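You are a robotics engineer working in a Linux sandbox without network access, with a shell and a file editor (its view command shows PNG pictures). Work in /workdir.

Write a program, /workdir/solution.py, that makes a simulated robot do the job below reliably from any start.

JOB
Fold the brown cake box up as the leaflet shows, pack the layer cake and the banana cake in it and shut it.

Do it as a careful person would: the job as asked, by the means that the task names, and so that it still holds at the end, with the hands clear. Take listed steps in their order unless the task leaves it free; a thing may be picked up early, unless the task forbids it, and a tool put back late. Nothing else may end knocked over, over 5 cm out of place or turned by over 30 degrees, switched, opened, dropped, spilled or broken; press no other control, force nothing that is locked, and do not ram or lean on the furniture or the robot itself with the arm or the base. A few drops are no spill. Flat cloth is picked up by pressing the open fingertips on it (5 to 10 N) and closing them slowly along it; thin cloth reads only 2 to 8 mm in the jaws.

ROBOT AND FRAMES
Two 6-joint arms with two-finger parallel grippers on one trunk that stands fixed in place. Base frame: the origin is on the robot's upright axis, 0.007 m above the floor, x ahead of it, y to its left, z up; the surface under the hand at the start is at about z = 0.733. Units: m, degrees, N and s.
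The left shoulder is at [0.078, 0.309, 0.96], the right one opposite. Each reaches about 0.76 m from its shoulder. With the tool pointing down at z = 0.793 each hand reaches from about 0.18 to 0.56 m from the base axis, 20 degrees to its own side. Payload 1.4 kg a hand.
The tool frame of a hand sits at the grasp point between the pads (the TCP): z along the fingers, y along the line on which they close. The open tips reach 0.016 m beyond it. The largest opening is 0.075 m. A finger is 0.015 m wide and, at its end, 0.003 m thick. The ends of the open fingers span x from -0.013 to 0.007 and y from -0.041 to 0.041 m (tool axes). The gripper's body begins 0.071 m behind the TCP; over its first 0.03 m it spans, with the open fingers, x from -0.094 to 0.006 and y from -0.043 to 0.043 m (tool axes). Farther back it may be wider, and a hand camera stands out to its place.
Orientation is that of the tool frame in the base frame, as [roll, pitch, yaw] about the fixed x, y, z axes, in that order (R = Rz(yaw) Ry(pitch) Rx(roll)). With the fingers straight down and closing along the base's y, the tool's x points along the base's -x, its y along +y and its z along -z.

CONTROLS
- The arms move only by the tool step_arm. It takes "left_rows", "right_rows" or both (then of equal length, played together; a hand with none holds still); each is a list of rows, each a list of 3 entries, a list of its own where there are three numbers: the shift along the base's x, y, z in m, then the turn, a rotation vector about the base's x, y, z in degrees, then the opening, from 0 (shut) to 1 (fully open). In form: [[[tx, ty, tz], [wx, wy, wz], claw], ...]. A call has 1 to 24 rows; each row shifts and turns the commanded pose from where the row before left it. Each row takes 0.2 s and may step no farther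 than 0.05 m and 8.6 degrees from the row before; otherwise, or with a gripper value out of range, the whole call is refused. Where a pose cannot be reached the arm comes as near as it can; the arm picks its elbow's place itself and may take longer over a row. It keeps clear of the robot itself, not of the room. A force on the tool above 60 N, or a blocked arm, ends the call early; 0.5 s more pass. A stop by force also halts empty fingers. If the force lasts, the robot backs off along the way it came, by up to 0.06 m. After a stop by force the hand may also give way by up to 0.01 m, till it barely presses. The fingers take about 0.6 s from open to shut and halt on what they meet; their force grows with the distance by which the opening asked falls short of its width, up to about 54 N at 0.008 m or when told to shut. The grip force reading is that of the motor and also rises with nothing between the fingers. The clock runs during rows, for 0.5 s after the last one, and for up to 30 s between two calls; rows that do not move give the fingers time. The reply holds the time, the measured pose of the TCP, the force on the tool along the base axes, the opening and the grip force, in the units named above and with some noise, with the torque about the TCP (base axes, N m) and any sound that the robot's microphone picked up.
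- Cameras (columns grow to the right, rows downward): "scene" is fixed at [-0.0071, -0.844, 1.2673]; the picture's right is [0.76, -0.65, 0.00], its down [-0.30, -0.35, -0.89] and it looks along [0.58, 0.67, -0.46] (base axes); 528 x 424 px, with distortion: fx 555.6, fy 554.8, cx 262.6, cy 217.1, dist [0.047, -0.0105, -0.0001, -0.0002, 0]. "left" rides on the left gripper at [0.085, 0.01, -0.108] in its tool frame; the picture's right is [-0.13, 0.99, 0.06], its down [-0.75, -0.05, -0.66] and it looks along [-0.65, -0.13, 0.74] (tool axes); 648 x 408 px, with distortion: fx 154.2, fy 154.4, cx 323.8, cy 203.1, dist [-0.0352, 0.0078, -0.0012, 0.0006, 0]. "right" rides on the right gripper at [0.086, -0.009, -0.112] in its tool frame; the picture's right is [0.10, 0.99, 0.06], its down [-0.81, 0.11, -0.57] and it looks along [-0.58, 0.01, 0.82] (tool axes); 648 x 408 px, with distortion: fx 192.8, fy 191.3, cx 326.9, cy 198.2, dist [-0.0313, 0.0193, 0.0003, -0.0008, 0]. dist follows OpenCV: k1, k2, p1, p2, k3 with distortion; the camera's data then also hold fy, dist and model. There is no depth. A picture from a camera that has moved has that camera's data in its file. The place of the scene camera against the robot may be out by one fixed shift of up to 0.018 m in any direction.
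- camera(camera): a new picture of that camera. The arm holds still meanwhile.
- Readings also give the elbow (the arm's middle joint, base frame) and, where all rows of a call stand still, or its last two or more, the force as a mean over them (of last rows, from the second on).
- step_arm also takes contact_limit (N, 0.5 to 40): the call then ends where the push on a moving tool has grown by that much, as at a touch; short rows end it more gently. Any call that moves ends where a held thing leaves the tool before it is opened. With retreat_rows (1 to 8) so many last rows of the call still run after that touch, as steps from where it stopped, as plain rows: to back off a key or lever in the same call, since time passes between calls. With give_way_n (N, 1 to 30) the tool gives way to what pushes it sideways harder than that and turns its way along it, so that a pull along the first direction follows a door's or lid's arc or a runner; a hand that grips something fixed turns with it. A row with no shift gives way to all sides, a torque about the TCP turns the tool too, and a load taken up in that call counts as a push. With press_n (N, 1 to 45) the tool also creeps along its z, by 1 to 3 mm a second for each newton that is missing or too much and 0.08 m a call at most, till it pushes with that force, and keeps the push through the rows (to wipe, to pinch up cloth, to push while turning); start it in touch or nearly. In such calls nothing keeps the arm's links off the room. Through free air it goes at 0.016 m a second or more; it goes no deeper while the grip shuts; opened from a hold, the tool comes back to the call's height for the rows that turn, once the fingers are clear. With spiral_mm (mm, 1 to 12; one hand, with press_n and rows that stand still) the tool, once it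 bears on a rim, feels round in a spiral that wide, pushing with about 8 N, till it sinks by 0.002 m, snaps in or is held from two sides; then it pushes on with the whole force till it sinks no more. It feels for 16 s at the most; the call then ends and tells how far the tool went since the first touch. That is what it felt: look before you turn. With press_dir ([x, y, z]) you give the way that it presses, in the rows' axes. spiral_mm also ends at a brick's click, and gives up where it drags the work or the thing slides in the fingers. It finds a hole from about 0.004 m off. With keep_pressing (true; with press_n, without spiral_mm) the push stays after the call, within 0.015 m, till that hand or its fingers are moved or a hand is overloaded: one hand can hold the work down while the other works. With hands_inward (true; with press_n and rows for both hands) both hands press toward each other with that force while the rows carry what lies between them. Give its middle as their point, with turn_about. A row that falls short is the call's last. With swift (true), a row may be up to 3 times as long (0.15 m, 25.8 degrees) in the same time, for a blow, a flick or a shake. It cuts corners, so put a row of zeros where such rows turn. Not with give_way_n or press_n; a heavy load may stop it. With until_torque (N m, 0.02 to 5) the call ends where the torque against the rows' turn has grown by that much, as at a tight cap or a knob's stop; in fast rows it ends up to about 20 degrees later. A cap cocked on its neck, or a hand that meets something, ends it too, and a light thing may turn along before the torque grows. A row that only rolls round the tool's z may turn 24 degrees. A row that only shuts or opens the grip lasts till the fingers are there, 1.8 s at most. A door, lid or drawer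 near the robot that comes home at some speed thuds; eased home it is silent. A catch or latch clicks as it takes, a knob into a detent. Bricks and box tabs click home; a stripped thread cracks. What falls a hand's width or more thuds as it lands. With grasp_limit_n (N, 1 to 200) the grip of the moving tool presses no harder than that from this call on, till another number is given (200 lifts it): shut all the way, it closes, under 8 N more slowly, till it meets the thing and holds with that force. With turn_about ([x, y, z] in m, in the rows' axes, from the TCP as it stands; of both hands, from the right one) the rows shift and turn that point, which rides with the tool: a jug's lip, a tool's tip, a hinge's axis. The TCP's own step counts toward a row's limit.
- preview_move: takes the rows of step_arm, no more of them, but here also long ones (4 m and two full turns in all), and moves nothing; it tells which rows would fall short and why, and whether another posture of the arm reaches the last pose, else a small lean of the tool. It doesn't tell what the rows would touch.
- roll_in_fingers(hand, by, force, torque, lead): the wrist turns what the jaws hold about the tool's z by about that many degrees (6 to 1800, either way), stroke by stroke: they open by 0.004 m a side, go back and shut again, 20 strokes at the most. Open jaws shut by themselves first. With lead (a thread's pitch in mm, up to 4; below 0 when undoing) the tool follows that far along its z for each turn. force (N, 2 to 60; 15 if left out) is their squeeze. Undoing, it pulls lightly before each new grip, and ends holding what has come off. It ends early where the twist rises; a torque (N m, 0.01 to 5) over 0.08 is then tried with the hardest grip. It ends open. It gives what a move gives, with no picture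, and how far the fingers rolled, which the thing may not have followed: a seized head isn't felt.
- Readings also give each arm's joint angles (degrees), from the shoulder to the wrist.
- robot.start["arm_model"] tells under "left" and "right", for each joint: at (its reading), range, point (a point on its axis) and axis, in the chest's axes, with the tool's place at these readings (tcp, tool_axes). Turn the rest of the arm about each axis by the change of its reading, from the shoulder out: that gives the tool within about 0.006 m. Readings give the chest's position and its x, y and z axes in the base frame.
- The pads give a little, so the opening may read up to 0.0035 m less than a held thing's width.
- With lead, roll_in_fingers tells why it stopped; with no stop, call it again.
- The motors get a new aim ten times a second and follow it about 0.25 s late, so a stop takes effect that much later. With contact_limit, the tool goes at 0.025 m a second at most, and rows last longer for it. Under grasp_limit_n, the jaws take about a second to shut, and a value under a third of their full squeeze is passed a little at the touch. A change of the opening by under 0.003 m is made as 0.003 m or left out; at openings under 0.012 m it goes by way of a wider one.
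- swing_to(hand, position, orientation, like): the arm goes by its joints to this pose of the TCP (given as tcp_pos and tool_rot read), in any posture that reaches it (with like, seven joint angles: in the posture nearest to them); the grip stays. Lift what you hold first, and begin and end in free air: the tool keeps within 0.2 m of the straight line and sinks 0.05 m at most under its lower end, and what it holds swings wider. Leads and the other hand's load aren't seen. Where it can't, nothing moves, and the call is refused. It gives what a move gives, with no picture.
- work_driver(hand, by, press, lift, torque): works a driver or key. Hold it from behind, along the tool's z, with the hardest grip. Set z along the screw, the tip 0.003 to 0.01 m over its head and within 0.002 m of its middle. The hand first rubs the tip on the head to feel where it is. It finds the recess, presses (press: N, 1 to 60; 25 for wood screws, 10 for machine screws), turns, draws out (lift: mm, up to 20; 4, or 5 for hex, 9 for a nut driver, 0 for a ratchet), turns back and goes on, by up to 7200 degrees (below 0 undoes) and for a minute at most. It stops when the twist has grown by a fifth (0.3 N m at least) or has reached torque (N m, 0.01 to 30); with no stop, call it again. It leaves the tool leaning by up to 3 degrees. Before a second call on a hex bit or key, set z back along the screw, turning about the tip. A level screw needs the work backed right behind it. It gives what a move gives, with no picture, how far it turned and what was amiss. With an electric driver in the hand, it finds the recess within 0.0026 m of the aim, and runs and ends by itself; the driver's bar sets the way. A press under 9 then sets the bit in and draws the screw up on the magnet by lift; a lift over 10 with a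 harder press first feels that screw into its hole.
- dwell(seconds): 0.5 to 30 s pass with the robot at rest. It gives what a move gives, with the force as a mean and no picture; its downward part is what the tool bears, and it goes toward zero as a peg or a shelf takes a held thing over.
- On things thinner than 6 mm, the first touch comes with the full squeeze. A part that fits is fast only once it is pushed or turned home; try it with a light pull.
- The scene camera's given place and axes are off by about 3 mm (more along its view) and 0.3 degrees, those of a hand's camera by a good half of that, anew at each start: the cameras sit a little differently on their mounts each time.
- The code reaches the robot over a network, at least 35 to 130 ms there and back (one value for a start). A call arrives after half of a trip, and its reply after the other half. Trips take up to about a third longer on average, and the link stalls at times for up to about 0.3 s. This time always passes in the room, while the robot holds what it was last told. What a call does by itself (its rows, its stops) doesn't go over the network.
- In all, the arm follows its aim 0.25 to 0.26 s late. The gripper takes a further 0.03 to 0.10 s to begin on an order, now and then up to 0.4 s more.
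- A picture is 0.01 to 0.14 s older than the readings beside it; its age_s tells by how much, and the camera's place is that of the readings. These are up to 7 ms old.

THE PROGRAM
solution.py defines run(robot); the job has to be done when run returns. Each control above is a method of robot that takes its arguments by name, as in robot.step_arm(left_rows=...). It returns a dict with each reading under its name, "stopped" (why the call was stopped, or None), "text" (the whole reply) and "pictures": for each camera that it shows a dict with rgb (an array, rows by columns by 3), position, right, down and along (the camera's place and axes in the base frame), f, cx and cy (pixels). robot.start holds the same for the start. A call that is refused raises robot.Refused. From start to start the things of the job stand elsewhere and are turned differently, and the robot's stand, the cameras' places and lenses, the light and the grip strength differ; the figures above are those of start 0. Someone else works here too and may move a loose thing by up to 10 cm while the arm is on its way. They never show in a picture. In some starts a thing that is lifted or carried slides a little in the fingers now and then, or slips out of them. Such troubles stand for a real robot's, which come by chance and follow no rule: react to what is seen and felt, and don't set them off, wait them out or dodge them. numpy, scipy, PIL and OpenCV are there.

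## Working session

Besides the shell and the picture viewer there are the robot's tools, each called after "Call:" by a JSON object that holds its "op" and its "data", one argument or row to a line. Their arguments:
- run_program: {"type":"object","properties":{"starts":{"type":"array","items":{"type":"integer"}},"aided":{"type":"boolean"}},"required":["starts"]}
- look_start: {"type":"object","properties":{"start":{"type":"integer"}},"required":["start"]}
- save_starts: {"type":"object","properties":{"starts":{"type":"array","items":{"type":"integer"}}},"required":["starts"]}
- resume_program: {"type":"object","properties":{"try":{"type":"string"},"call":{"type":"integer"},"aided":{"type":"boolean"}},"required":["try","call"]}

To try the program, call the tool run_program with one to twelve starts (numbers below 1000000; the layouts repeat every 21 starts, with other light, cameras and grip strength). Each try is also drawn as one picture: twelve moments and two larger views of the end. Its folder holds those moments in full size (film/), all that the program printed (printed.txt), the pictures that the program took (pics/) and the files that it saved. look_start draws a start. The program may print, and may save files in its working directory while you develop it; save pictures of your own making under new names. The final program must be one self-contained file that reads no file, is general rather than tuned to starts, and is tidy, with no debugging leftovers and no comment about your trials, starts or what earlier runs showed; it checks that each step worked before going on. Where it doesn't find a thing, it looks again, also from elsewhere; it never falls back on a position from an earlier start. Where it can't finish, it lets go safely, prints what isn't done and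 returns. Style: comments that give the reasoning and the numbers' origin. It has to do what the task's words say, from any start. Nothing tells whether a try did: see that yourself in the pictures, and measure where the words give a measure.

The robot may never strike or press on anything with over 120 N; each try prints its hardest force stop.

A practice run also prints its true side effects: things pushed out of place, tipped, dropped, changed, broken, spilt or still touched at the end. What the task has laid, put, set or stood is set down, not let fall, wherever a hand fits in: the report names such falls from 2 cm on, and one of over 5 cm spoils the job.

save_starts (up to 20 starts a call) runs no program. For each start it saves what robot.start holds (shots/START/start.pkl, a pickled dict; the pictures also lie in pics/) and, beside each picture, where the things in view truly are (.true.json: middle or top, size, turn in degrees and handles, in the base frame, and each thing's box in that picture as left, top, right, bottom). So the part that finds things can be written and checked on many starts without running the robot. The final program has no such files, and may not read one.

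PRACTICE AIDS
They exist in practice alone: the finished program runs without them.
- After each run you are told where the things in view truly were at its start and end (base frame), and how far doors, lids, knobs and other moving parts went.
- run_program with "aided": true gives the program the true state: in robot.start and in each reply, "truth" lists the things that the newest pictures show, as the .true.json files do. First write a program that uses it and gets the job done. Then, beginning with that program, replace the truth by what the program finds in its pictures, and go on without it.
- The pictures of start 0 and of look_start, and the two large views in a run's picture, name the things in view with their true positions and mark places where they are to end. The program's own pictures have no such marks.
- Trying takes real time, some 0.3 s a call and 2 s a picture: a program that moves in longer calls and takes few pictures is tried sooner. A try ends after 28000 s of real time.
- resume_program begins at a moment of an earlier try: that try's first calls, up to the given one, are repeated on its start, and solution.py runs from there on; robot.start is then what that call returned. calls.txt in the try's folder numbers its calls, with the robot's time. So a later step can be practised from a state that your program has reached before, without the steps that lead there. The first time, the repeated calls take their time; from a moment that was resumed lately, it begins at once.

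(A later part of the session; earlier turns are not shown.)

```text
truly, at the end (base frame, m): brown cake box middle [0.466, -0.208, 0.734], turned -168.0 degrees; layer cake middle [0.719, 0.145, 0.75], turned 96.0 degrees; brown cake box inside top [0.466, -0.21, 0.736], turned -168.0 degrees; banana cake middle [0.601, 0.304, 0.75], turned -179.0 degrees; brown cake box right lid wing middle [0.404, -0.44, 0.734], turned to 0.0 degrees (shut 90.0, open 0.0); brown cake box right back ear middle [0.372, -0.338, 0.734], turned to 0.0 degrees (shut 90.0, open 0.0); brown cake box lid middle [0.509, -0.415, 0.734], turned to 0.0 degrees (shut 90.0, open 0.0); brown cake box right side middle [0.35, -0.232, 0.734], turned to 0.0 degrees (shut 90.0, open 0.0); brown cake box back wall middle [0.488, -0.315, 0.734], turned to -0.0 degrees (shut 90.0, open 0.0); brown cake box lid flap middle [0.528, -0.512, 0.734], turned to 0.0 degrees (shut 90.0, open 0.0); brown cake box left lid wing middle [0.615, -0.397, 0.734], turned to 0.0 degrees (shut 90.0, open 0.0); brown cake box right front ear middle [0.329, -0.127, 0.734], turned to -0.0 degrees (shut 90.0, open 0.0); brown cake box left back ear middle [0.603, -0.29, 0.734], turned to 0.0 degrees (shut 90.0, open 0.0); brown cake box front wall middle [0.444, -0.102, 0.734], turned to -0.0 degrees (shut 90.0, open 0.0); brown cake box left side middle [0.582, -0.185, 0.734], turned to 0.0 degrees (shut 90.0, open 0.0); brown cake box wall top middle [0.438, -0.073, 0.734], turned to -0.0 degrees (shut 90.0, open 0.0)
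truly, parts that move: brown cake box right lid wing turns from 90 (shut) to 0 (open) degrees: 0 at the start, 0 to 0 on the way, 0 at the end; brown cake box right back ear turns from 90 (shut) to 0 (open) degrees: 0 at the start, 0 to 0 on the way, 0 at the end; brown cake box right side turns from 90 (shut) to 0 (open) degrees: 0 at the start, 0 to 0 on the way, 0 at the end; brown cake box lid turns from 90 (shut) to 0 (open) degrees: 0 at the start, 0 to 0 on the way, 0 at the end; brown cake box lid flap turns from 90 (shut) to 0 (open) degrees: 0 at the start, 0 to 0 on the way, 0 at the end; brown cake box back wall turns from 90 (shut) to 0 (open) degrees: -0 at the start, -0 to -0 on the way, -0 at the end; brown cake box right front ear turns from 90 (shut) to 0 (open) degrees: -0 at the start, -0 to -0 on the way, -0 at the end; brown cake box left lid wing turns from 90 (shut) to 0 (open) degrees: 0 at the start, 0 to 0 on the way, 0 at the end
Stopped, because the cakes do not stay out of the way. Not done: make room for folding, fold up the sides, fold in the ears, roll and lock the front wall, fold the wings and the flap, raise the back wall and the lid, pack the layer cake, pack the banana cake, shut the box

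start 64: the program ran to its end; ended at 1385 s after 973 calls; force stops 0; side effects: none; picture: runs/090_start64/film.png
truly, at the start (base frame, m): brown cake box middle [0.454, -0.124, 0.749], turned -154.0 degrees; layer cake middle [0.576, 0.234, 0.764], turned 128.0 degrees; brown cake box inside top [0.455, -0.125, 0.751], turned -154.0 degrees; banana cake middle [0.528, 0.094, 0.764], turned 178.0 degrees; brown cake box right lid wing middle [0.453, -0.364, 0.749], turned to 0.0 degrees (shut 90.0, open 0.0); brown cake box right back ear middle [0.396, -0.272, 0.749], turned to 0.0 degrees (shut 90.0, open 0.0); brown cake box right side middle [0.348, -0.176, 0.749], turned to 0.0 degrees (shut 90.0, open 0.0); brown cake box lid middle [0.548, -0.313, 0.749], turned to 0.0 degrees (shut 90.0, open 0.0); brown cake box lid flap middle [0.591, -0.402, 0.749], turned to 0.0 degrees (shut 90.0, open 0.0); brown cake box back wall middle [0.502, -0.221, 0.749], turned to -0.0 degrees (shut 90.0, open 0.0); brown cake box right front ear middle [0.301, -0.08, 0.749], turned to -0.0 degrees (shut 90.0, open 0.0)
truly, at the end (base frame, m): brown cake box middle [0.491, 0.071, 0.749], turned 154.0 degrees; layer cake middle [0.471, 0.039, 0.767], turned 157.0 degrees; brown cake box inside top [0.491, 0.07, 0.751], turned 154.0 degrees; banana cake middle [0.495, 0.1, 0.767], turned 155.0 degrees; brown cake box right side middle [0.409, 0.112, 0.776], turned to 89.1 degrees (shut 90.0, open 0.0); brown cake box wall top middle [0.526, 0.142, 0.803], turned to 82.0 degrees (shut 90.0, open 0.0); brown cake box front wall middle [0.527, 0.145, 0.776], turned to 89.5 degrees (shut 90.0, open 0.0); brown cake box inner wall middle [0.524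, 0.138, 0.777], turned to 97.2 degrees (shut 90.0, open 0.0); brown cake box right lid wing middle [0.366, 0.006, 0.871], turned to 98.0 degrees (shut 90.0, open 0.0); brown cake box right back ear middle [0.401, 0.028, 0.776], turned to 88.9 degrees (shut 90.0, open 0.0); brown cake box lid middle [0.433, -0.048, 0.863], turned to 30.9 degrees (shut 90.0, open 0.0); brown cake box lid flap middle [0.436, -0.042, 0.944], turned to 85.4 degrees (shut 90.0, open 0.0); brown cake box left lid wing middle [0.516, -0.067, 0.871], turned to 102.5 degrees (shut 90.0, open 0.0); brown cake box back wall middle [0.448, -0.018, 0.769], turned to 47.6 degrees (shut 90.0, open 0.0); brown cake box left side middle [0.574, 0.031, 0.776], turned to 89.4 degrees (shut 90.0, open 0.0); brown cake box left back ear middle [0.513, -0.027, 0.776], turned to 87.9 degrees (shut 90.0, open 0.0)
truly, parts that move: brown cake box right lid wing turns from 90 (shut) to 0 (open) degrees: 0 at the start, 0 to 164.9 on the way, 98 at the end; brown cake box right back ear turns from 90 (shut) to 0 (open) degrees: 0 at the start, -23.3 to 153.3 on the way, 88.9 at the end; brown cake box right side turns from 90 (shut) to 0 (open) degrees: 0 at the start, 0 to 144.6 on the way, 89.1 at the end; brown cake box lid turns from 90 (shut) to 0 (open) degrees: 0 at the start, -0.3 to 57.1 on the way, 30.9 at the end; brown cake box lid flap turns from 90 (shut) to 0 (open) degrees: 0 at the start, 0 to 156.4 on the way, 85.4 at the end; brown cake box back wall turns from 90 (shut) to 0 (open) degrees: -0 at the start, -1.7 to 90.5 on the way, 47.6 at the end; brown cake box right front ear turns from 90 (shut) to 0 (open) degrees: -0 at the start, -23.3 to 148.8 on the way, 89.6 at the end; brown cake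 box left lid wing turns from 90 (shut) to 0 (open) degrees: 0 at the start, 0 to 172 on the way, 102.5 at the end
Stopped, because the right hand fell short. Not done: shut the box

start 65: the program ran to its end; ended at 1410 s after 966 calls; force stops 0; side effects: none; picture: runs/090_start65/film.png
truly, at the start (base frame, m): brown cake box middle [0.519, -0.135, 0.742], turned 161.0 degrees; layer cake middle [0.713, 0.225, 0.757], turned -137.0 degrees; brown cake box inside top [0.518, -0.137, 0.744], turned 161.0 degrees; banana cake middle [0.48, 0.166, 0.757], turned -134.0 degrees; brown cake box right back ear middle [0.372, -0.198, 0.742], turned to 0.0 degrees (shut 90.0, open 0.0); brown cake box right lid wing middle [0.347, -0.303, 0.742], turned to 0.0 degrees (shut 90.0, open 0.0); brown cake box right side middle [0.407, -0.096, 0.742], turned to -0.0 degrees (shut 90.0, open 0.0); brown cake box back wall middle [0.483, -0.238, 0.742], turned to -0.0 degrees (shut 90.0, open 0.0); brown cake box lid middle [0.449, -0.335, 0.742], turned to 0.0 degrees (shut 90.0, open 0.0); brown cake box right front ear middle [0.443, 0.005, 0.742], turned to -0.0 degrees (shut 90.0, open 0.0); brown cake box lid flap middle [0.417, -0.428, 0.742], turned to 0.0 degrees (shut 90.0, open 0.0); brown cake box front wall middle [0.555, -0.033, 0.742], turned to -0.0 degrees (shut 90.0, open 0.0); brown cake box left back ear middle [0.595, -0.276, 0.742], turned to 0.0 degrees (shut 90.0, open 0.0); brown cake box left lid wing middle [0.55, -0.373, 0.742], turned to 0.0 degrees (shut 90.0, open 0.0); brown cake box wall top middle [0.564, -0.005, 0.742], turned to -0.0 degrees (shut 90.0, open 0.0); brown cake box left side middle [0.631,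 -0.174, 0.742], turned to 0.0 degrees (shut 90.0, open 0.0)
truly, at the end (base frame, m): brown cake box middle [0.456, 0.013, 0.742], turned -179.0 degrees; layer cake middle [0.458, -0.022, 0.76], turned 180.0 degrees; brown cake box inside top [0.456, 0.011, 0.744], turned -179.0 degrees; banana cake middle [0.457, 0.044, 0.76], turned -179.0 degrees; brown cake box wall top middle [0.455, 0.091, 0.796], turned to 82.0 degrees (shut 90.0, open 0.0); brown cake box front wall middle [0.455, 0.094, 0.769], turned to 89.5 degrees (shut 90.0, open 0.0); brown cake box inner wall middle [0.455, 0.087, 0.77], turned to 97.1 degrees (shut 90.0, open 0.0); brown cake box lid flap middle [0.455, 0.084, 0.767], turned to 87.7 degrees (shut 90.0, open 0.0); brown cake box right side middle [0.364, 0.012, 0.769], turned to 89.5 degrees (shut 90.0, open 0.0); brown cake box right lid wing middle [0.371, 0.009, 0.772], turned to 95.6 degrees (shut 90.0, open 0.0); brown cake box lid middle [0.456, 0.008, 0.792], turned to 92.5 degrees (shut 90.0, open 0.0); brown cake box right back ear middle [0.394, -0.066, 0.769], turned to 89.6 degrees (shut 90.0, open 0.0); brown cake box back wall middle [0.456, -0.069, 0.769], turned to 90.0 degrees (shut 90.0, open 0.0); brown cake box left lid wing middle [0.538, 0.011, 0.772], turned to 102.0 degrees (shut 90.0, open 0.0); brown cake box left side middle [0.547, 0.014, 0.769], turned to 89.6 degrees (shut 90.0, open 0.0); brown cake box left back ear middle [0.519, -0.064, 0.769], turned to 92.2 degrees (shut 90.0, open 0.0)
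truly, parts that move: brown cake box right back ear turns from 90 (shut) to 0 (open) degrees: 0 at the start, -20.2 to 153.8 on the way, 89.6 at the end; brown cake box right lid wing turns from 90 (shut) to 0 (open) degrees: 0 at the start, 0 to 162.3 on the way, 95.6 at the end; brown cake box right side turns from 90 (shut) to 0 (open) degrees: -0 at the start, -0 to 143.5 on the way, 89.5 at the end; brown cake box back wall turns from 90 (shut) to 0 (open) degrees: -0 at the start, -1.1 to 90.5 on the way, 90 at the end; brown cake box lid turns from 90 (shut) to 0 (open) degrees: 0 at the start, -0.7 to 92.5 on the way, 92.5 at the end; brown cake box right front ear turns from 90 (shut) to 0 (open) degrees: -0 at the start, -20.3 to 148 on the way, 89.6 at the end; brown cake box lid flap turns from 90 (shut) to 0 (open) degrees: 0 at the start, 0 to 117.3 on the way, 87.7 at the end; brown cake box front wall turns from 90 (shut) to 0 (open) degrees: -0 at the start, -0.9 to 90.7 on the way, 89.5 at the end
The box is folded, packed and shut.

start 66: the program ran to its end; ended at 1522 s after 984 calls; force stops 0; side effects: none; picture: runs/090_start66/film.png
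truly, at the start (base frame, m): brown cake box middle [0.466, -0.052, 0.744], turned -165.0 degrees; layer cake middle [0.653, 0.106, 0.759], turned -157.0 degrees; brown cake box inside top [0.467, -0.054, 0.746], turned -165.0 degrees; banana cake middle [0.521, 0.329, 0.759], turned -137.0 degrees; brown cake box right lid wing middle [0.419, -0.288, 0.744], turned to 0.0 degrees (shut 90.0, open 0.0); brown cake box right back ear middle [0.381, -0.187, 0.744], turned to 0.0 degrees (shut 90.0, open 0.0); brown cake box lid flap middle [0.548, -0.351, 0.744], turned to 0.0 degrees (shut 90.0, open 0.0); brown cake box lid middle [0.522, -0.256, 0.744], turned to 0.0 degrees (shut 90.0, open 0.0); brown cake box back wall middle [0.495, -0.157, 0.744], turned to -0.0 degrees (shut 90.0, open 0.0); brown cake box right side middle [0.352, -0.083, 0.744], turned to 0.0 degrees (shut 90.0, open 0.0); brown cake box left lid wing middle [0.626, -0.231, 0.744], turned to 0.0 degrees (shut 90.0, open 0.0)
truly, at the end (base frame, m): brown cake box middle [0.461, 0.008, 0.744], turned 178.0 degrees; layer cake middle [0.457, -0.031, 0.762], turned 178.0 degrees; brown cake box inside top [0.461, 0.007, 0.746], turned 178.0 degrees; banana cake middle [0.463, 0.038, 0.762], turned 179.0 degrees; brown cake box wall top middle [0.463, 0.087, 0.798], turned to 81.5 degrees (shut 90.0, open 0.0); brown cake box front wall middle [0.463, 0.09, 0.771], turned to 89.5 degrees (shut 90.0, open 0.0); brown cake box inner wall middle [0.463, 0.083, 0.772], turned to 97.6 degrees (shut 90.0, open 0.0); brown cake box lid flap middle [0.463, 0.08, 0.771], turned to 89.0 degrees (shut 90.0, open 0.0); brown cake box right side middle [0.37, 0.011, 0.771], turned to 90.1 degrees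 (shut 90.0, open 0.0); brown cake box right lid wing middle [0.377, 0.009, 0.775], turned to 98.2 degrees (shut 90.0, open 0.0); brown cake box lid middle [0.461, 0.004, 0.795], turned to 91.3 degrees (shut 90.0, open 0.0); brown cake box right back ear middle [0.397, -0.068, 0.771], turned to 90.0 degrees (shut 90.0, open 0.0); brown cake box back wall middle [0.459, -0.073, 0.771], turned to 90.2 degrees (shut 90.0, open 0.0); brown cake box left lid wing middle [0.545, 0.004, 0.775], turned to 98.8 degrees (shut 90.0, open 0.0); brown cake box left back ear middle [0.521, -0.072, 0.771], turned to 89.8 degrees (shut 90.0, open 0.0); brown cake box left side middle [0.553, 0.006, 0.771], turned to 89.4 degrees (shut 90.0, open 0.0)
truly, parts that move: brown cake box right lid wing turns from 90 (shut) to 0 (open) degrees: 0 at the start, 0 to 165 on the way, 98.2 at the end; brown cake box right back ear turns from 90 (shut) to 0 (open) degrees: 0 at the start, -43.2 to 153.2 on the way, 90 at the end; brown cake box lid flap turns from 90 (shut) to 0 (open) degrees: 0 at the start, 0 to 117.1 on the way, 89 at the end; brown cake box lid turns from 90 (shut) to 0 (open) degrees: 0 at the start, -0.7 to 91.3 on the way, 91.3 at the end; brown cake box back wall turns from 90 (shut) to 0 (open) degrees: -0 at the start, -0.7 to 90.5 on the way, 90.2 at the end; brown cake box right side turns from 90 (shut) to 0 (open) degrees: 0 at the start, 0 to 150.4 on the way, 90.1 at the end; brown cake box left lid wing turns from 90 (shut) to 0 (open) degrees: 0 at the start, 0 to 166.2 on the way, 98.8 at the end; brown cake box wall top turns from 90 (shut) to 0 (open) degrees: -0 at the start, -0.1 to 98.2 on the way, 81.5 at the end
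The box is folded, packed and shut.

start 67: the program ran to its end; ended at 627 s after 425 calls; force stops 0; side effects: none; picture: runs/090_start67/film.png
truly, at the start (base frame, m): brown cake box middle [0.497, -0.177, 0.749], turned 174.0 degrees; layer cake middle [0.594, 0.111, 0.763], turned -118.0 degrees; brown cake box inside top [0.497, -0.178, 0.75], turned 174.0 degrees; banana cake middle [0.424, 0.081, 0.763], turned 56.0 degrees; brown cake box right side middle [0.38, -0.165, 0.749], turned to 0.0 degrees (shut 90.0, open 0.0); brown cake box right back ear middle [0.369, -0.272, 0.749], turned to 0.0 degrees (shut 90.0, open 0.0); brown cake box right front ear middle [0.39, -0.058, 0.749], turned to -0.0 degrees (shut 90.0, open 0.0); brown cake box back wall middle [0.487, -0.284, 0.749], turned to -0.0 degrees (shut 90.0, open 0.0); brown cake box right lid wing middle [0.369, -0.38, 0.749], turned to 0.0 degrees (shut 90.0, open 0.0); brown cake box front wall middle [0.508, -0.069, 0.749], turned to -0.0 degrees (shut 90.0, open 0.0); brown cake box wall top middle [0.511, -0.039, 0.749], turned to -0.0 degrees (shut 90.0, open 0.0); brown cake box lid middle [0.477, -0.387, 0.749], turned to 0.0 degrees (shut 90.0, open 0.0); brown cake box inner wall middle [0.514, -0.01, 0.749], turned to -0.0 degrees (shut 90.0, open 0.0); brown cake box left side middle [0.615, -0.188, 0.749], turned to 0.0 degrees (shut 90.0, open 0.0); brown cake box left back ear middle [0.604, -0.295, 0.749], turned to 0.0 degrees (shut 90.0, open 0.0); brown cake box left front ear middle [0.625, -0.081, 0.749], turned to -0.0 degrees (shut 90.0, open 0.0)
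truly, at the end (base frame, m): brown cake box middle [0.585, -0.113, 0.749], turned -159.0 degrees; layer cake middle [0.607, 0.158, 0.763], turned 166.0 degrees; brown cake box inside top [0.585, -0.115, 0.75], turned -159.0 degrees; banana cake middle [0.594, 0.262, 0.763], turned 176.0 degrees; brown cake box right back ear middle [0.515, -0.256, 0.752], turned to 0.6 degrees (shut 90.0, open 0.0); brown cake box right lid wing middle [0.563, -0.352, 0.749], turned to 1.2 degrees (shut 90.0, open 0.0); brown cake box right side middle [0.475, -0.156, 0.752], turned to 7.0 degrees (shut 90.0, open 0.0); brown cake box lid middle [0.662, -0.31, 0.749], turned to 0.0 degrees (shut 90.0, open 0.0); brown cake box inner wall middle [0.524, 0.043, 0.749], turned to 0.2 degrees (shut 90.0, open 0.0); brown cake box back wall middle [0.624, -0.214, 0.749], turned to -0.0 degrees (shut 90.0, open 0.0); brown cake box right front ear middle [0.436, -0.056, 0.752], turned to 0.4 degrees (shut 90.0, open 0.0); brown cake box lid flap middle [0.698, -0.401, 0.749], turned to 0.0 degrees (shut 90.0, open 0.0); brown cake box wall top middle [0.534, 0.016, 0.749], turned to 0.2 degrees (shut 90.0, open 0.0)
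truly, parts that move: brown cake box right side turns from 90 (shut) to 0 (open) degrees: 0 at the start, 0 to 25.8 on the way, 7 at the end; brown cake box right back ear turns from 90 (shut) to 0 (open) degrees: 0 at the start, 0 to 0.6 on the way, 0.6 at the end; brown cake box right front ear turns from 90 (shut) to 0 (open) degrees: -0 at the start, -0 to 0.6 on the way, 0.4 at the end; brown cake box back wall turns from 90 (shut) to 0 (open) degrees: -0 at the start, -0 to 0.1 on the way, -0 at the end; brown cake box right lid wing turns from 90 (shut) to 0 (open) degrees: 0 at the start, 0 to 1.2 on the way, 1.2 at the end; brown cake box front wall turns from 90 (shut) to 0 (open) degrees: -0 at the start, -0 to 0.5 on the way, 0.3 at the end; brown cake box wall top turns from 90 (shut) to 0 (open) degrees: -0 at the start, -0 to 0.2 on the way, 0.2 at the end; brown cake box lid turns from 90 (shut) to 0 (open) degrees: 0 at the start, -0.1 to 0 on the way, 0 at the end
Stopped, because the near side does not stay up. Not done: fold up the sides, fold in the ears, roll and lock the front wall, fold the wings and the flap, raise the back wall and the lid, pack the layer cake, pack the banana cake, shut the box

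start 68: the program ran to its end; ended at 1583 s after 1011 calls; force stops 0; side effects: none; picture: runs/090_start68/film.png
truly, at the start (base frame, m): brown cake box middle [0.488, -0.129, 0.746], turned 174.0 degrees; layer cake middle [0.45, 0.303, 0.759], turned 161.0 degrees; brown cake box inside top [0.487, -0.131, 0.747], turned 174.0 degrees; banana cake middle [0.654, 0.12, 0.759], turned 58.0 degrees; brown cake box right lid wing middle [0.36, -0.332, 0.746], turned to 0.0 degrees (shut 90.0, open 0.0); brown cake box lid flap middle [0.457, -0.437, 0.746], turned to 0.0 degrees (shut 90.0, open 0.0); brown cake box lid middle [0.467, -0.339, 0.746], turned to 0.0 degrees (shut 90.0, open 0.0); brown cake box right back ear middle [0.36, -0.225, 0.746], turned to 0.0 degrees (shut 90.0, open 0.0); brown cake box back wall middle [0.477, -0.237, 0.746], turned to -0.0 degrees (shut 90.0, open 0.0); brown cake box left lid wing middle [0.573, -0.353, 0.746], turned to 0.0 degrees (shut 90.0, open 0.0); brown cake box right side middle [0.37, -0.117, 0.746], turned to 0.0 degrees (shut 90.0, open 0.0); brown cake box left back ear middle [0.594, -0.248, 0.746], turned to 0.0 degrees (shut 90.0, open 0.0)
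truly, at the end (base frame, m): brown cake box middle [0.467, -0.013, 0.746], turned 178.0 degrees; layer cake middle [0.462, -0.046, 0.762], turned 178.0 degrees; brown cake box inside top [0.467, -0.015, 0.747], turned 178.0 degrees; banana cake middle [0.466, 0.017, 0.762], turned -2.0 degrees; brown cake box wall top middle [0.47, 0.066, 0.799], turned to 81.8 degrees (shut 90.0, open 0.0); brown cake box front wall middle [0.47, 0.069, 0.772], turned to 89.5 degrees (shut 90.0, open 0.0); brown cake box inner wall middle [0.47, 0.062, 0.774], turned to 97.3 degrees (shut 90.0, open 0.0); brown cake box lid flap middle [0.47, 0.057, 0.777], turned to 87.5 degrees (shut 90.0, open 0.0); brown cake box right side middle [0.376, -0.009, 0.772], turned to 89.8 degrees (shut 90.0, open 0.0); brown cake box right back ear middle [0.402, -0.089, 0.772], turned to 89.5 degrees (shut 90.0, open 0.0); brown cake box right lid wing middle [0.383, -0.013, 0.779], turned to 97.4 degrees (shut 90.0, open 0.0); brown cake box back wall middle [0.464, -0.096, 0.772], turned to 87.6 degrees (shut 90.0, open 0.0); brown cake box lid middle [0.467, -0.02, 0.799], turned to 92.2 degrees (shut 90.0, open 0.0); brown cake box left back ear middle [0.527, -0.094, 0.772], turned to 89.5 degrees (shut 90.0, open 0.0); brown cake box left lid wing middle [0.55, -0.02, 0.779], turned to 102.5 degrees (shut 90.0, open 0.0); brown cake box left side middle [0.559, -0.016, 0.772], turned to 89.4 degrees (shut 90.0, open 0.0)
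truly, parts that move: brown cake box right lid wing turns from 90 (shut) to 0 (open) degrees: 0 at the start, 0 to 163.8 on the way, 97.4 at the end; brown cake box lid flap turns from 90 (shut) to 0 (open) degrees: 0 at the start, 0 to 116.7 on the way, 87.5 at the end; brown cake box lid turns from 90 (shut) to 0 (open) degrees: 0 at the start, -0.1 to 92.2 on the way, 92.2 at the end; brown cake box right back ear turns from 90 (shut) to 0 (open) degrees: 0 at the start, -36.1 to 153.6 on the way, 89.5 at the end; brown cake box back wall turns from 90 (shut) to 0 (open) degrees: -0 at the start, -0.9 to 90.5 on the way, 87.6 at the end; brown cake box left lid wing turns from 90 (shut) to 0 (open) degrees: 0 at the start, 0 to 172 on the way, 102.5 at the end; brown cake box right side turns from 90 (shut) to 0 (open) degrees: 0 at the start, 0 to 148.7 on the way, 89.8 at the end; brown cake box left back ear turns from 90 (shut) to 0 (open) degrees: 0 at the start, -25.8 to 149.5 on the way, 89.5 at the end
The box is folded, packed and shut.

start 69: the program ran to its end; ended at 432 s after 267 calls; force stops 0; side effects: none; picture: runs/090_start69/film.png
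truly, at the start (base frame, m): brown cake box middle [0.479, -0.088, 0.739], turned -129.0 degrees; layer cake middle [0.589, 0.227, 0.754], turned 149.0 degrees; brown cake box inside top [0.48, -0.089, 0.741], turned -129.0 degrees; banana cake middle [0.517, 0.452, 0.754], turned -24.0 degrees; brown cake box right front ear middle [0.321, -0.111, 0.739], turned to -0.0 degrees (shut 90.0, open 0.0); brown cake box front wall middle [0.395, -0.019, 0.739], turned to -0.0 degrees (shut 90.0, open 0.0); brown cake box right side middle [0.404, -0.179, 0.739], turned to 0.0 degrees (shut 90.0, open 0.0); brown cake box wall top middle [0.372, 0.0, 0.739], turned to -0.0 degrees (shut 90.0, open 0.0); brown cake box inner wall middle [0.349, 0.018, 0.739], turned to -0.0 degrees (shut 90.0, open 0.0); brown cake box right back ear middle [0.487, -0.247, 0.739], turned to 0.0 degrees (shut 90.0, open 0.0); brown cake box left front ear middle [0.47, 0.071, 0.739], turned to -0.0 degrees (shut 90.0, open 0.0); brown cake box back wall middle [0.562, -0.157, 0.739], turned to -0.0 degrees (shut 90.0, open 0.0); brown cake box left side middle [0.554, 0.003, 0.739], turned to 0.0 degrees (shut 90.0, open 0.0); brown cake box left back ear middle [0.637, -0.065, 0.739], turned to 0.0 degrees (shut 90.0, open 0.0); brown cake box right lid wing middle [0.577, -0.307, 0.739], turned to 0.0 degrees (shut 90.0, open 0.0); brown cake box lid middle [0.642, -0.222, 0.739], turned to 0.0 degrees (shut 90.0, open 0.0)
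truly, at the end (base frame, m): brown cake box middle [0.513, -0.004, 0.739], turned -110.0 degrees; layer cake middle [0.59, 0.227, 0.754], turned 150.0 degrees; banana cake middle [0.517, 0.452, 0.754], turned -24.0 degrees; brown cake box left front ear middle [0.452, 0.144, 0.739], turned to 0.0 degrees (shut 90.0, open 0.0); brown cake box inner wall middle [0.355, 0.054, 0.739], turned to 0.0 degrees (shut 90.0, open 0.0); brown cake box wall top middle [0.383, 0.043, 0.739], turned to -0.0 degrees (shut 90.0, open 0.0); brown cake box front wall middle [0.411, 0.033, 0.739], turned to 0.0 degrees (shut 90.0, open 0.0); brown cake box right side middle [0.473, -0.113, 0.75], turned to 23.7 degrees (shut 90.0, open 0.0); brown cake box left side middle [0.553, 0.107, 0.739], turned to 0.1 degrees (shut 90.0, open 0.0); brown cake box right front ear middle [0.372, -0.076, 0.75], turned to 0.0 degrees (shut 90.0, open 0.0); brown cake box right back ear middle [0.574, -0.15, 0.75], turned to 0.1 degrees (shut 90.0, open 0.0)
truly, parts that move: brown cake box right front ear turns from 90 (shut) to 0 (open) degrees: -0 at the start, -0 to -0 on the way, 0 at the end; brown cake box front wall turns from 90 (shut) to 0 (open) degrees: -0 at the start, -0 to 0.2 on the way, 0 at the end; brown cake box right side turns from 90 (shut) to 0 (open) degrees: 0 at the start, 0 to 52 on the way, 23.7 at the end; brown cake box wall top turns from 90 (shut) to 0 (open) degrees: -0 at the start, -0 to -0 on the way, -0 at the end; brown cake box inner wall turns from 90 (shut) to 0 (open) degrees: -0 at the start, -0 to -0 on the way, 0 at the end; brown cake box right back ear turns from 90 (shut) to 0 (open) degrees: 0 at the start, 0 to 0.1 on the way, 0.1 at the end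; brown cake box left front ear turns from 90 (shut) to 0 (open) degrees: -0 at the start, -0 to 0.1 on the way, 0 at the end; brown cake box back wall turns from 90 (shut) to 0 (open) degrees: -0 at the start, -0 to 0.1 on the way, -0 at the end
Stopped, because the near side does not stay up. Not done: fold up the sides, fold in the ears, roll and lock the front wall, fold the wings and the flap, raise the back wall and the lid, pack the layer cake, pack the banana cake, shut the box
```

```bash
cd /workdir/dev && ./py s.py 090 | sed 's/{[^}]*}//g' | cut -c1-900
```

```text
== 090_start45 cal94 2,5,3,0 carr:ban594,239,759,0 carr:ban596,268,759,0 s- s- s- s- s- s- s- s- s- s- s- s- s- s- {395 right hand out of reach, : row 1 (row 1: the arm can't take that pose from this posture; short by 0.006 m s- {414 stopped in row 7 (right hand): the arm was blocked (hand on something outside); the commanded pose is now | ['#1']
== 090_start54 cal93 2,3,1,0 carr:lay594,316,753,0 carr:ban599,167,753,0 s12 s22 U66 s- s- s- s- s10 s16 s21 s26 U59 U86 P83 P86 s0 click roll:FR=90 IN=98 s16 s26 U59 P103 s14 s24 U66 P95 s16 s25 U65 lift:LI=2 FL=65 carr:lay449,-38,756,0 carr:ban455,27,756,0 tuck: | ['#9'] ns90 fs90 ffe88 fbe89 nfe89 nbe90 TO82 IN98 FR90 fw103 nw95 FL86 LI94 BA88
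== 090_start60 cal34 8,-1,-3,0 carr:ban592,183,762,0 carr:lay590,288,762,0 s15 s26 U66 s17 s26 U64 U84 P87 s86 s86 click roll:FR=90 TO=80 IN=99 s20 s31 <486 95,87 -2,-5,0> U64 P102 s17 s29 U66 P95 <605 85,91 -2,-5,-1> s- s15 s25 U66 lift:LI=4 FL=66 carr:lay447,-31,765,0 <753 92,91 1,5,0> carr:ban452,35,765,0 <809 96,99 2,-5,0> tuck: | ['#9'] ns88 fs90 ffe90 fbe88 nfe90 nbe90 TO80 IN99 FR90 fw102 nw95 FL89 LI91 BA90
== 090_start61 cal0 -9,2,-2,0 <42 no lay47> carr:lay607,153,763,0 ban612,254,763,0 {174 right hand out of reach, : row 15 (row 15: the arm would meet the robot's body; short by 0.007 m and 2.0  s10 s20 s54 s12 s20 s54 U86 P77 P86 <444 FAIL 57,99,55,56,99,59,99 2,0,0> s- s15 <480 72,94 3,4,0 TO~15> click roll:FR=90 IN=99 s15 s24 U62 P97 s13 s23 U63 P95 s13 s23 U-0 lift:LI=7 FL=62 carr:lay473,-33,766,0 carr:ban472,31,766,0 tuck:BA=88 | ['#9'] ns90 fs90 ffe90 fbe88 nfe90 nbe90 IN99 TO80 FR90 fw97 nw95 FL89 LI91 BA88
== 090_start62 cal85 -8,-1,2,0 carr:ban606,169,747,0 carr:lay608,273,747,0 s10 s19 U63 s15 s24 U64 U86 P84 P88 s0 s1 click roll:FR=90 IN=98 s18 s28 U64 P102 s14 s24 U66 P98 s16 s27 U65 lift:LI=2 FL=65 carr:lay468,-35,750,0 carr:ban469,34,750,0 <834 91,98 0,-6,0> tuck: | ['#9'] ns89 fs90 ffe91 fbe90 nfe90 nbe90 TO79 IN98 FR90 fw102 nw98 FL86 LI94 BA90
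== 090_start63 cal50 -3,-1,3,-1 carr:ban601,304,750,0    | ['#0']
== 090_start64 cal91 -3,-3,0,0 carr:lay598,203,764,0 carr:ban603,308,764,0 s17 s27 U66 s17 s28 U66 U87 P86 s87 click roll:TO=80 IN=99 s19 s31 U66 P103 s- s15 s22 U63 P98 s16 s28 U66 {670 right hand out of reach, : row 14 (row 14: the arm would meet the other arm; short by 0.004 m and 1.0 deg lift:LI=2 FL=66 carr:lay457,-27,767,0 <814 ban q32 -141,-320,1> carr:ban456,37,767,0 <888 89,80 1,-7,0> tuck: <961 28,61,26,96,92,95,92 3,-2,0> {963 right hand out of reach, : row 5 (row 5: the arm would meet the robot's body; short by 0.017 m and 0.0 de | ['#8'] ns90 fs90 ffe91 fbe88 nfe92 nbe90 TO80 IN99 FR90 fw103 nw98 FL85 LI31 BA48
== 090_start65 cal97 3,2,2,0 carr:lay613,139,757,0 carr:ban602,273,757,0 s8 s19 U63 s17 s28 U65 U86 P85 s87 click roll:FR=90 TO=80 IN=99 s18 s32 U65 P103 s18 U62 P96 s18 s32 U66 <725 91,86 -5,-1,0> lift:LI=-1 FL=66 carr:lay459,-35,760,0 carr:ban459,30,760,0 tuck: <960 81,97 -5,-4,0 LI~98> | ['#9'] ns90 fs90 ffe90 fbe92 nfe90 nbe91 TO80 IN99 FR90 fw103 nw96 FL88 LI92 BA90
== 090_start66 cal92 5,2,0,0 carr:ban593,257,759,0 carr:lay604,168,759,0 s15 s19 U64 s17 s25 U66 U84 P89 s- s- s- s- s88 click roll:TO=80 IN=99 s19 s32 U63 P99 s18 s28 U66 P98 s- s- s3 s21 U66 {748 right hand out of reach, : row 14 (row 14: the arm would meet the other arm; short by 0.008 m and 2.0 deg lift:LI=4 FL=66 carr:lay455,-35,762,0 carr:ban460,34,762,0 tuck: | ['#9'] ns89 fs89 ffe91 fbe89 nfe91 nbe90 TO80 IN99 FR90 fw99 nw98 FL89 LI91 BA90
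== 090_start67 cal95 1,0,0,0 carr:ban594,262,763,0 carr:lay607,158,763,0 <199 99,93 -1,5,0> s- <213 99,95 -1,5,-1> s- s- s- s5 s8 s- s- s- s- s- s- s- s- s- s- | ['#1'] ns8
== 090_start68 cal76 -5,9,2,1 carr:lay608,280,759,0 carr:ban604,162,759,0 s15 U59 <236 FAIL 0,73,0,0,73,0,50 1,-1,-1> s10 s19 <262 1,42,0,0,58,99,59 3,-2,0> s25 U66 U87 P84 P89 s87 click roll:FR=90 TO=81 IN=98 s13 s25 U64 P103 s17 U64 P98 <686 99,90 5,-2,-1> s18 s29 U66 lift:LI=2 FL=66 carr:lay459,-46,762,0 carr:ban462,18,762,0 <932 ban q43 2,-1,1> <937 98,73 -5,-4,0> tuck:BA=88 | ['#9'] ns89 fs90 ffe91 fbe88 nfe88 nbe91 TO81 IN98 FR90 fw103 nw98 FL88 LI92 BA88
== 090_start69 cal96 -2,-8,0,-1 <42 no ban47> s6 s8 s- s- s- s- s12 s- s- s- s- s- s- s16 s- s24 | ['#1'] ns24
```

```bash
cd /workdir/runs && for s in 45 67 69; do echo == $s; sed 's/LEFT //g; s/<[^>]*>//g' 090_start$s/notes.txt | cut -c1-1800; done; cat ../dev/t_s1.py
```

```text
== 45
[35] cal 99,100,99,94,98,98,98,97,99,99,98,97,98,100 off 2,5,3,0 box466,-52,744,15 lay653,106,759,0 ban521,329,759,0 #0 done
[193] CARRY:b:p25r0o0>600,245  grip 42.8/43.6+0 5.1N carry_cake: ban594,239,759,0 CARRY:b:p25r0o0>600,275  grip 42.8/43.2+0 5.5N carry_cake: ban596,268,759,0 DRAG:l:p45r0o40>648,189(-20,-75,-30)  grip 42.8/42.9+0 4.7N drag_cake: lay641,178,759,0  #1 done
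[416]  stroke: lay670,187,759,0  stroke:   stroke: box474,-44,744,15 lay671,192,759,0  stroke:   stroke: box477,-37,744,15  stroke: box484,-34,744,15 lay679,195,759,0  stroke: box493,-29,744,15 lay681,200,759,0  stroke: lay685,205,759,0  stroke: box534,-20,744,18 lay690,211,759,0  stroke: box536,-35,744,18  stroke: box562,-42,744,16  stroke: box633,-12,744,14  stroke: box584,-52,744,16  stroke: box638,-33,744,15  {395 right hand out of reach, : row 1 (row 1: the arm can't take that pose from this posture; short by 0.006 m and 0.0 degrees)} stroke: box663,-34,744,10 LIMIT(overlook/travel J4 133)  LIMIT(straddle/travel J3 55) LIMIT(stroke/straddle J3 45) LIMIT(fold_up/stroke J3 92) LIMIT(fold_up/stroke J4 163) {414 stopped in row 7 (right hand): the arm was blocked (hand on something outside); the commanded pose is now the measured one} UPSET(the right hand was stopped play@414) FAILED the near side does not stay up 
[426] {419 right hand out of reach, : row 1 (row 1: joint 3, 4 at its end ; short by 0.013 m and 2.0 degrees)} LIMIT(run/let_go J3 5) LIMIT(rest/travel J3 14) LIMIT(rest/travel J4 61) END  cpu 21
== 67
[35] cal 99,99,99,99,100,97,99,99,98,99,99,99,95,97 off 1,0,0,0 box497,-177,749,-6 lay594,111,763,0 ban424,81,763,0 #0 done
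[196] CARRY:b:p20r0o0>600,260  grip 43.9/43.9+0 4.8N carry_cake: ban594,262,763,0 DRAG:l:p30r18o0>596,109(0,0,-45)  grip 51.1/43.9+8 3.7N drag_cake: lay592,106,763,0 CARRY:l:p35r0o0>610,155  grip 44.3/44.6+0 4.9N carry_cake: lay607,158,763,0  #1 done
[415]  stroke: box504,-171,749,-4  stroke: box517,-165,749,-3  stroke: box527,-162,749,-3  stroke:   stroke: ns=5 box531,-154,749,-1  stroke: ns=8  stroke: box536,-144,749,1  stroke:   stroke: box541,-132,749,2  stroke: box563,-132,749,7  stroke: box567,-146,749,9  stroke: box586,-147,749,11  stroke: box603,-142,749,16  stroke: box601,-133,749,17  LIMIT(fold_up/stroke J6 55) stroke: box597,-123,749,18 LIMIT(overlook/travel J4 48)  LIMIT(fold_up/stroke J4 64) stroke: box585,-113,749,21 FAILED the near side does not stay up 
[425] END  cpu 19
== 69
[35] cal 100,99,98,97,99,99,98,96,99,99,100,98,99,98 off -2,-8,0,-1 box479,-88,739,51 lay589,227,754,0 ban517,452,754,0 #0 done
[45]   #1 done
[257]  stroke: ns=6 box490,-81,739,52  stroke: ns=8 box503,-69,739,54  stroke: box516,-54,739,56  stroke: box525,-47,739,58  stroke: box537,-30,739,61  stroke: box494,-52,739,55  stroke: ns=12 box501,-44,739,58  stroke: box514,-34,739,60  stroke: box524,-23,739,63  stroke: box532,-10,739,66  LIMIT(fold_up/stroke J3 24) LIMIT(fold_up/stroke J4 82) stroke: box481,-36,739,60 LIMIT(overlook/travel J4 82)  stroke: box490,-27,739,62  stroke: box496,-17,739,64  stroke: ns=16 box507,-8,739,65  stroke:   stroke: ns=24 box513,-4,739,70 FAILED the near side does not stay up 
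[267] LIMIT(rest/travel J6 28) END  cpu 12
from ld import *
for run in sys.argv[1:]:
    L=pickle.load(open(rundir(run)+'/log.pkl','rb')); o=[]
    for i,x in enumerate(L):
        if x and x[1].get('grasp_limit_n')==16 and 'right_rows' in x[1]:
            nx=[y for y in L[i:i+5] if 'right_grip_width' in y[2]][:3]; pv=[y for y in L[i-3:i] if 'time_s' in y[2]][-1]
            o.append('%.1fs '%(x[2]['time_s']-pv[2]['time_s'])+'>'.join('%.0f/%.0f'%(y[2]['right_grip_width']*1e3,y[2]['right_grip_force']) for y in nx))
    print(run[-2:],' | '.join(o[:14]))
```

```bash
cd /workdir/dev && ./py t_s1.py 090_start45 090_start54 090_start66 090_start67 090_start69 090_start61 084_start45 084_start53; ls ../runs/084_start45 old old2; cat tr.py
```

```text
45 1.3s 65/10>60/14>60/14 | 1.4s 59/2>54/12>54/12 | 1.4s 60/15>54/16>54/15 | 1.4s 64/16>58/12>58/12 | 1.2s 59/5>56/13>56/14 | 1.4s 64/15>59/16>59/15 | 1.6s 58/13>52/10>52/16 | 1.5s 61/16>55/11>55/10 | 1.4s 66/15>40/0>18/14 | 1.1s 63/15>36/11>34/10 | 1.5s 66/14>41/0>23/10 | 1.4s 64/15>35/0>14/12 | 1.9s 56/6>22/0>11/16 | 1.4s 66/15>39/0>17/11
54 1.3s 64/12>55/6>49/17 | 1.4s 62/12>49/5>49/13 | 1.4s 69/12>43/0>11/0 | 1.4s 66/15>33/0>3/0 | 1.4s 63/16>29/0>0/7 | 1.9s 70/16>40/0>10/0 | 1.5s 56/14>50/13>49/12 | 1.1s 59/7>49/12>49/13 | 1.0s 61/4>48/12>48/11 | 1.2s 60/5>46/13>46/12 | 1.3s 62/15>53/7>41/12 | 1.3s 60/14>50/8>40/13 | 1.5s 56/15>50/6>41/16 | 1.5s 56/12>45/6>41/14
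66 1.4s 65/14>61/15>61/15 | 1.5s 70/12>60/14>60/14 | 1.5s 69/14>65/14>64/14 | 1.5s 69/11>61/10>61/10 | 1.5s 62/9>58/14>58/14 | 1.5s 60/11>52/10>51/11 | 1.4s 58/16>55/12>55/12 | 1.4s 55/16>49/14>49/14 | 1.4s 67/10>29/0>0/16 | 1.9s 63/13>14/0>0/42 | 1.5s 67/14>36/0>0/2 | 1.4s 64/14>59/12>59/12
67 1.4s 65/14>57/15>57/15 | 1.4s 60/4>52/13>52/12 | 1.6s 59/14>52/14>52/14 | 1.4s 64/15>59/13>59/14 | 1.1s 62/6>55/14>55/14 | 1.6s 58/8>55/14>55/13 | 1.4s 65/15>59/13>59/14 | 1.5s 63/9>54/15>54/15 | 1.6s 60/6>54/13>54/16 | 1.4s 63/16>33/12>32/13 | 1.4s 61/14>39/4>37/14 | 1.4s 66/16>31/0>28/13 | 1.4s 65/15>27/12>26/13 | 1.6s 63/14>25/13>25/15
69 1.4s 68/14>61/14>61/14 | 1.4s 66/14>60/15>60/14 | 1.5s 63/14>55/14>55/14 | 1.4s 64/14>56/14>56/13 | 1.4s 68/15>60/13>60/13 | 1.2s 66/13>63/13>63/14 | 1.5s 66/15>58/13>58/13 | 1.4s 62/12>54/14>54/14 | 1.4s 66/14>56/12>56/14 | 1.4s 66/14>58/13>58/13 | 1.2s 67/14>64/12>61/14 | 1.4s 65/14>59/13>59/15 | 1.4s 60/8>51/14>51/15 | 1.4s 63/15>54/14>54/13
61 1.4s 67/12>57/5>49/13 | 1.3s 66/12>55/4>49/14 | 1.4s 65/8>35/0>12/2 | 1.4s 68/14>48/0>13/0 | 1.7s 64/13>53/7>48/14 | 1.7s 61/8>29/0>3/46 | 1.3s 61/13>51/7>41/13 | 1.3s 58/7>45/6>40/13 | 1.4s 56/6>42/14>42/15 | 1.3s 57/10>45/4>41/14 | 1.4s 59/13>43/4>42/15 | 1.4s 60/14>45/4>41/14
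45 1.3s 66/15>63/12>63/12 | 1.3s 62/15>58/14>58/14 | 1.3s 71/14>67/16>67/16 | 1.3s 67/16>61/13>61/12 | 1.2s 64/13>59/13>59/13 | 1.3s 61/14>53/12>53/11 | 0.9s 58/15>54/11>54/10 | 1.2s 54/17>48/11>48/12 | 0.8s 65/12>60/11>60/10 | 1.3s 64/16>54/12>54/12
53 1.3s 63/10>49/9>49/17 | 0.9s 66/4>52/5>48/17 | 1.5s 58/7>2/60>2/20 | 1.4s 63/10>34/0>2/0 | 1.0s 67/6>37/0>7/0 | 1.3s 65/9>43/0>13/0 | 1.2s 62/12>41/0>10/0 | 0.9s 65/5>43/0>16/0 | 1.1s 66/9>36/0>0/0 | 1.8s 60/9>40/0>10/0 | 1.5s 63/12>40/0>10/0 | 1.4s 64/10>32/0>0/46 | 1.3s 62/9>30/0>0/11 | 1.6s 62/10>30/0>0/30
../runs/084_start45:
calls.txt
film
film.png
log.pkl
notes.txt
pics
printed.txt
solution.py
states.pkl

old:
cal0.py
cal1.py
ck.py
ck_cakes.py
ckpt.py
cmdtrack.py
common.py
e1.py
e10.py
e11.py
e12.py
e13.py
e14.py
e15.py
e16.py
e17.py
e18.py
e2.py
e3.py
e4.py
e5.py
e6.py
e7.py
e8.py
e9.py
est.py
fr.py
fric.py
harness.py
kin.py
lg.py
mock.py
model.py
pic.py
rig.py
tab.py
top.py
x.py
y.py

old2:
b.sh
cal0.py
cal1.py
ck.py
ck_cakes.py
cmdtrack.py
e1.py
e10.py
e11.py
e12.py
e13.py
e14.py
e15.py
e16.py
e17.py
e18.py
e2.py
e3.py
e4.py
e5.py
e6.py
e7.py
e8.py
e9.py
est.py
fr.py
fric.py
harness.py
kin.py
mock.py
model.py
n.sh
rig.py
x.py
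y.py
"""tr.py RUN hand a b key...: the fingertips in the box's frame (by the calibration and the true box), with forces"""
from ld import *
run,h,a,b=sys.argv[1:5]; L=load(run); S,K=pickle.load(open(rundir(run)+'/states.pkl','rb')); a,b=int(a),int(b)
c=min(k for k in S if k>=a) if max(S)>=a else max(S); st=pickle.loads(S[c]); B=Belief(st['x'],st['cov']); look=max([k for k in K if k<=c]+[min(S)])
th={}; ref=None
for i,x in enumerate(L[:b]):
    if not x: continue
    n,k,r=x; th.update({x['name'].replace('brown cake box ',''):x for x in r.get('truth',[])})
    if i==min(look,a) and th: ref=tplace(th)
    if i<a or h+'_grip_width' not in r: continue
    d=tplace(th)-ref if th else np.zeros(4); q=read_joints(h,r); F=np.array(r[h+'_wrist_force']); T,pts,ax=chain(h,q)
    give=np.degrees(np.cross(ax,apply(T,TIP)-pts)@-F/STIFFNESS); box=lying(*(B.place+d*[1,1,0,1]))
    T=inv(box)@B.correction(h,q,slack=-FLEX*give)@read_pose(h,r); w=r[h+'_grip_width']*1e3; rows=k.get(h+'_rows'); f=lambda v:','.join('%d'%x for x in np.round(v))
    print(i,'%d g%.0f'%(len(rows),rows[-1][2]*75) if rows else n[:2],'w%.0f %.0fN'%(w,r[h+'_grip_force']),f(apply(T,fingertip(1,w))),f(apply(T,fingertip(-1,w))),'F',f(-F@box[:3,:3]),'|',*['%.1f'%th[TK[x]]['now'] for x in sys.argv[5:] if th],'d'+f(d) if abs(d).max()>1.5 else '','STOP' if r['stopped'] else '')
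```

```bash
cd /workdir/dev && ./py s.py 084 | sed 's/{[^}]*}//g; s/<[^>]*>//g; s/carr:[^ ]*//g; s/|.*//' | cut -c1-300
```

```text
== 084_start42 cal85 0,0,5,-1    s14 s22 U65 s13 s23 U63 U87 P84 s88 s88 click roll:FR=90 IN=99  s18 s27  U65 P103 s18 U60 P92 s17 s26 U66 {773 right hand out of reach, : row 14 (row 14: the arm would meet the other arm; short by 0.012 m and 4.0 deg lift:LI=2 FL=66   tuck:  
== 084_start44 cal86 3,1,1,0   s14 s23 U63 s18 U62 U84 P86   s88 click roll:TO=83 IN=96 s19 s32 U65 P100 s17 s28 s35 U64 P100 s18 U66 lift:LI=3 FL=66    tuck: 
== 084_start45 cal93 3,3,2,0   s15 s24 U65 s15 s26 U64 U85 P87 s86 s86 click roll:TO=80 IN=99 s19 s31 U65 P103 s17 s26 U63 P99 s19 s31 U66 {721 right hand out of reach, : row 14 (row 14: the arm would meet the other arm; short by 0.007 m and 2.0 deg lift:LI=4 FL=66 {732 right hand out of reach, : ro
== 084_start49 cal70 -8,2,2,0   {147 right hand out of reach, : row 14 (row 14: the arm would meet the robot's body; short by 0.009 m and 1.0  s16 {159 right hand out of reach, : row 4 (row 4: the arm would meet the robot's body; short by 0.006 m and 2.0 de  U61  s18  s29  U62 U87  P82 P89 s88 s1 cl
== 084_start50 cal72 8,-7,5,0   s14 s24 U65 s15 s24 U64  U87   P82  P87  s0 s88 click roll:FR=90 TO=82 IN=97 s18 s27 U65 P102  s17 s28 s56  P90 P99  P101 s18 s29  U66 {758 right hand out of reach, : row 14 (row 14: the arm would meet the other arm; short by 0.007 m and 2.0 deg lift:LI=2 FL=66      t
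== 084_start51 cal98 -10,2,3,0   s16 s22 U66 s13 s23 U66 U86 P82 P86 s1 s1 click roll:FR=90 TO=82 IN=98 s18 s28 U64 P103 s16 s26 U66 P97 s16 s27 U66 {693 right hand out of reach, : row 14 (row 14: the arm would meet the other arm; short by 0.003 m and 1.0 deg lift:LI=5 FL=66   tuck:BA=88 
== 084_start52 cal86 -5,-1,6,0   ban632,265,749,0   {230 right hand out of reach, : row 12 (row 12: the arm would meet the robot's body; short by 0.008 m and 3.0  {235 right hand out of reach, : row 14 (row 14: the arm would meet the robot's body; short by 0.006 m and 1.0  {236 right hand out of rea
== 084_start53 cal85 5,-1,-1,0  s12 s21 s59  s-  s-  s-  s-  s-  s-  s-  s-  s-  s-  s-  s-  s-  s-  s-  s- 
== 084_start54 cal95 2,3,1,0   s13 s22 U66 s5 s16 s24 U62 U85 P83 P85 s1 click roll:FR=90 TO=81 IN=98  s17 s27 U61 P98 s15 s25 U66 P95 s15 s24 U-0 lift:LI=3 FL=64   tuck:BA=88 
== 084_start55 cal66 -6,1,5,1   s16 s26 U66 s17 s28 U66 U86 P84 P91 s88 s88 click roll:TO=82 IN=97 s20 s32 U64 P102 s17 s28 U64 P97 s18 s32 U66 lift:LI=6 FL=66   tuck:  
== 084_start58 cal84 13,1,2,-1    s16 s26 U66 s16  s28 U66 U85 P84 P88 s85 roll:FR=90 IN=102 click s18 s23 U66 P101 s18 U57 P92 s17 s30 U66 lift:LI=2 FL=66   tuck: 
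== 084_start59 cal28 -9,1,-2,0    s16 s27 U65 s17 s28  U66  U85  P87 s85 s85 click roll:TO=80 IN=99 s20 s31 U65  P101  s18 s30 U66 P97 s18 s30 U66 lift:LI=4 FL=66     tuck: 
```

```bash
cd /workdir && diff <(sed -n '/^class Crease/,/^def slide_box/p' runs/084_start45/solution.py) <(sed -n '/^class Crease/,/^def slide_box/p' src/f_fold.py); diff <(sed -n '/^def hold_front/,/the job$/p' runs/084_start45/solution.py) <(sed -n '/^def hold_front/,$p' src/h_lid.py)
```

```text
6a7,9
>     # How to land on a flat panel: tilt, leeway beside its edge, inward pull. The first tilt is the card's thickness over
>     # the open jaws. It has to be right within about 1.3 degrees, so the others are for after a miss.
>     LANDINGS = (-2.3, 5, 8), (-2.3, 9, 10), (-3.4, 6, 10), (-1.2, 6, 10), (-4.6, 4, 5)
11a15
>         self.inward = -(self.rig.belief.box @ self.frame)[:3, 0]
30,32c34,36
<     def straddle(self):
<         """Brings the outer finger down beside the panel's edge. The tilt is the card's thickness over the open jaws."""
<         self.hand.travel(self.outer(-2.3, self.length + 4, 6, self.span), self.span)
---
>     def straddle(self, tilt, out):
>         """Brings the outer finger down beside the panel's edge."""
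>         self.hand.travel(self.outer(tilt, out, 6, self.span), self.span)
35c39
<     def stroke(self, seconds):
---
>     def stroke(self, seconds, misses):
38c42,43
<         self.straddle()
---
>         tilt, leeway, pull = self.LANDINGS[misses % len(self.LANDINGS)]
>         self.straddle(tilt, length + leeway)
40c45
<         hand.move(self.outer(-2.3, length + 4, 0, span), push=[NONE, -32 * EZ])
---
>         hand.move(self.outer(tilt, length + leeway, 0, span), push=[NONE, -38 * EZ])
42c47,48
<         hand.move(self.inner(-2.3, length + 7 - span, 3, span - 6), 0, grasp_limit_n=16)  # under 13 N the edge slips
---
>         # The edge needs a squeeze of about 13 N, but a slick inner finger slips at 9. The arm's pull makes up the rest.
>         hand.move(self.inner(tilt, length + leeway + 3 - span, 3, span - leeway - 2), 0, pull * self.inward - 38 * EZ, grasp_limit_n=16)
44c50,51
<         hand.move([self.inner(tilt, length - gap, 3, gap) for tilt in np.linspace(5, 28, 5)])
---
>         hand.move([self.inner(tilt, length - gap, 3, gap) for tilt in np.linspace(5, 28, 5)],
>                   push=[share * (pull * self.inward - 7 * EZ) - 31 * EZ for share in (1, 1, 0.8, 0.5, 0.15)])  # the wrist bears no more
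56c63
<         self.straddle()
---
>         self.straddle(-2.3, length + 4)
79c86
<         lever, inward = 0.49 * pin, -(self.rig.belief.box @ self.frame)[:3, 0]
---
>         lever = 0.49 * pin
95c102
<         hand.move(*map(list, zip(*path[:-1])))
---
>         hand.move(*map(list, zip(*path[:-1])), [pull * self.inward - 24 * EZ for pull in (2, 4, 5.5, 5.5, 5.5, 5, 4)])
97c104
<         hand.move(*path[-1], force * (0.12 * inward - EZ))  # straight down, the finger would slide off the slope
---
>         hand.move(*path[-1], force * (0.12 * self.inward - EZ))  # straight down, the finger would slide off the slope
120c127
<     levered = False
---
>     levered, angle, misses = False, -90, 0
122c129,130
<         if (angle := measured()) >= least:
---
>         before, angle = angle, measured()
>         if angle >= least:
123a132
>         misses += angle < before + 3
130c139
<                 crease.stroke(1)
---
>                 crease.stroke(1, misses)
172c172,174
<             push_lid(rig, [(90, max(folds["lid"], lid), r) for lid, r in ((20, 135), (33, 110), (48, 85), (60, 85))])
---
>             push_lid(rig, [(90, max(folds["lid"], lid), r) for lid, r in ((20, 135), (33, 110), (48, 85), (58, 85), (66, 85))])
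>             rig.dwell(6)  # bent too far and eased back, the lid no longer pushes the box away once the left hand is gone
>             push_lid(rig, [(90, max(folds["lid"], lid), 85) for lid in (66, 61)])
174,176d175
< 
< 
< # ---------------------------------------------------------------- the job
```

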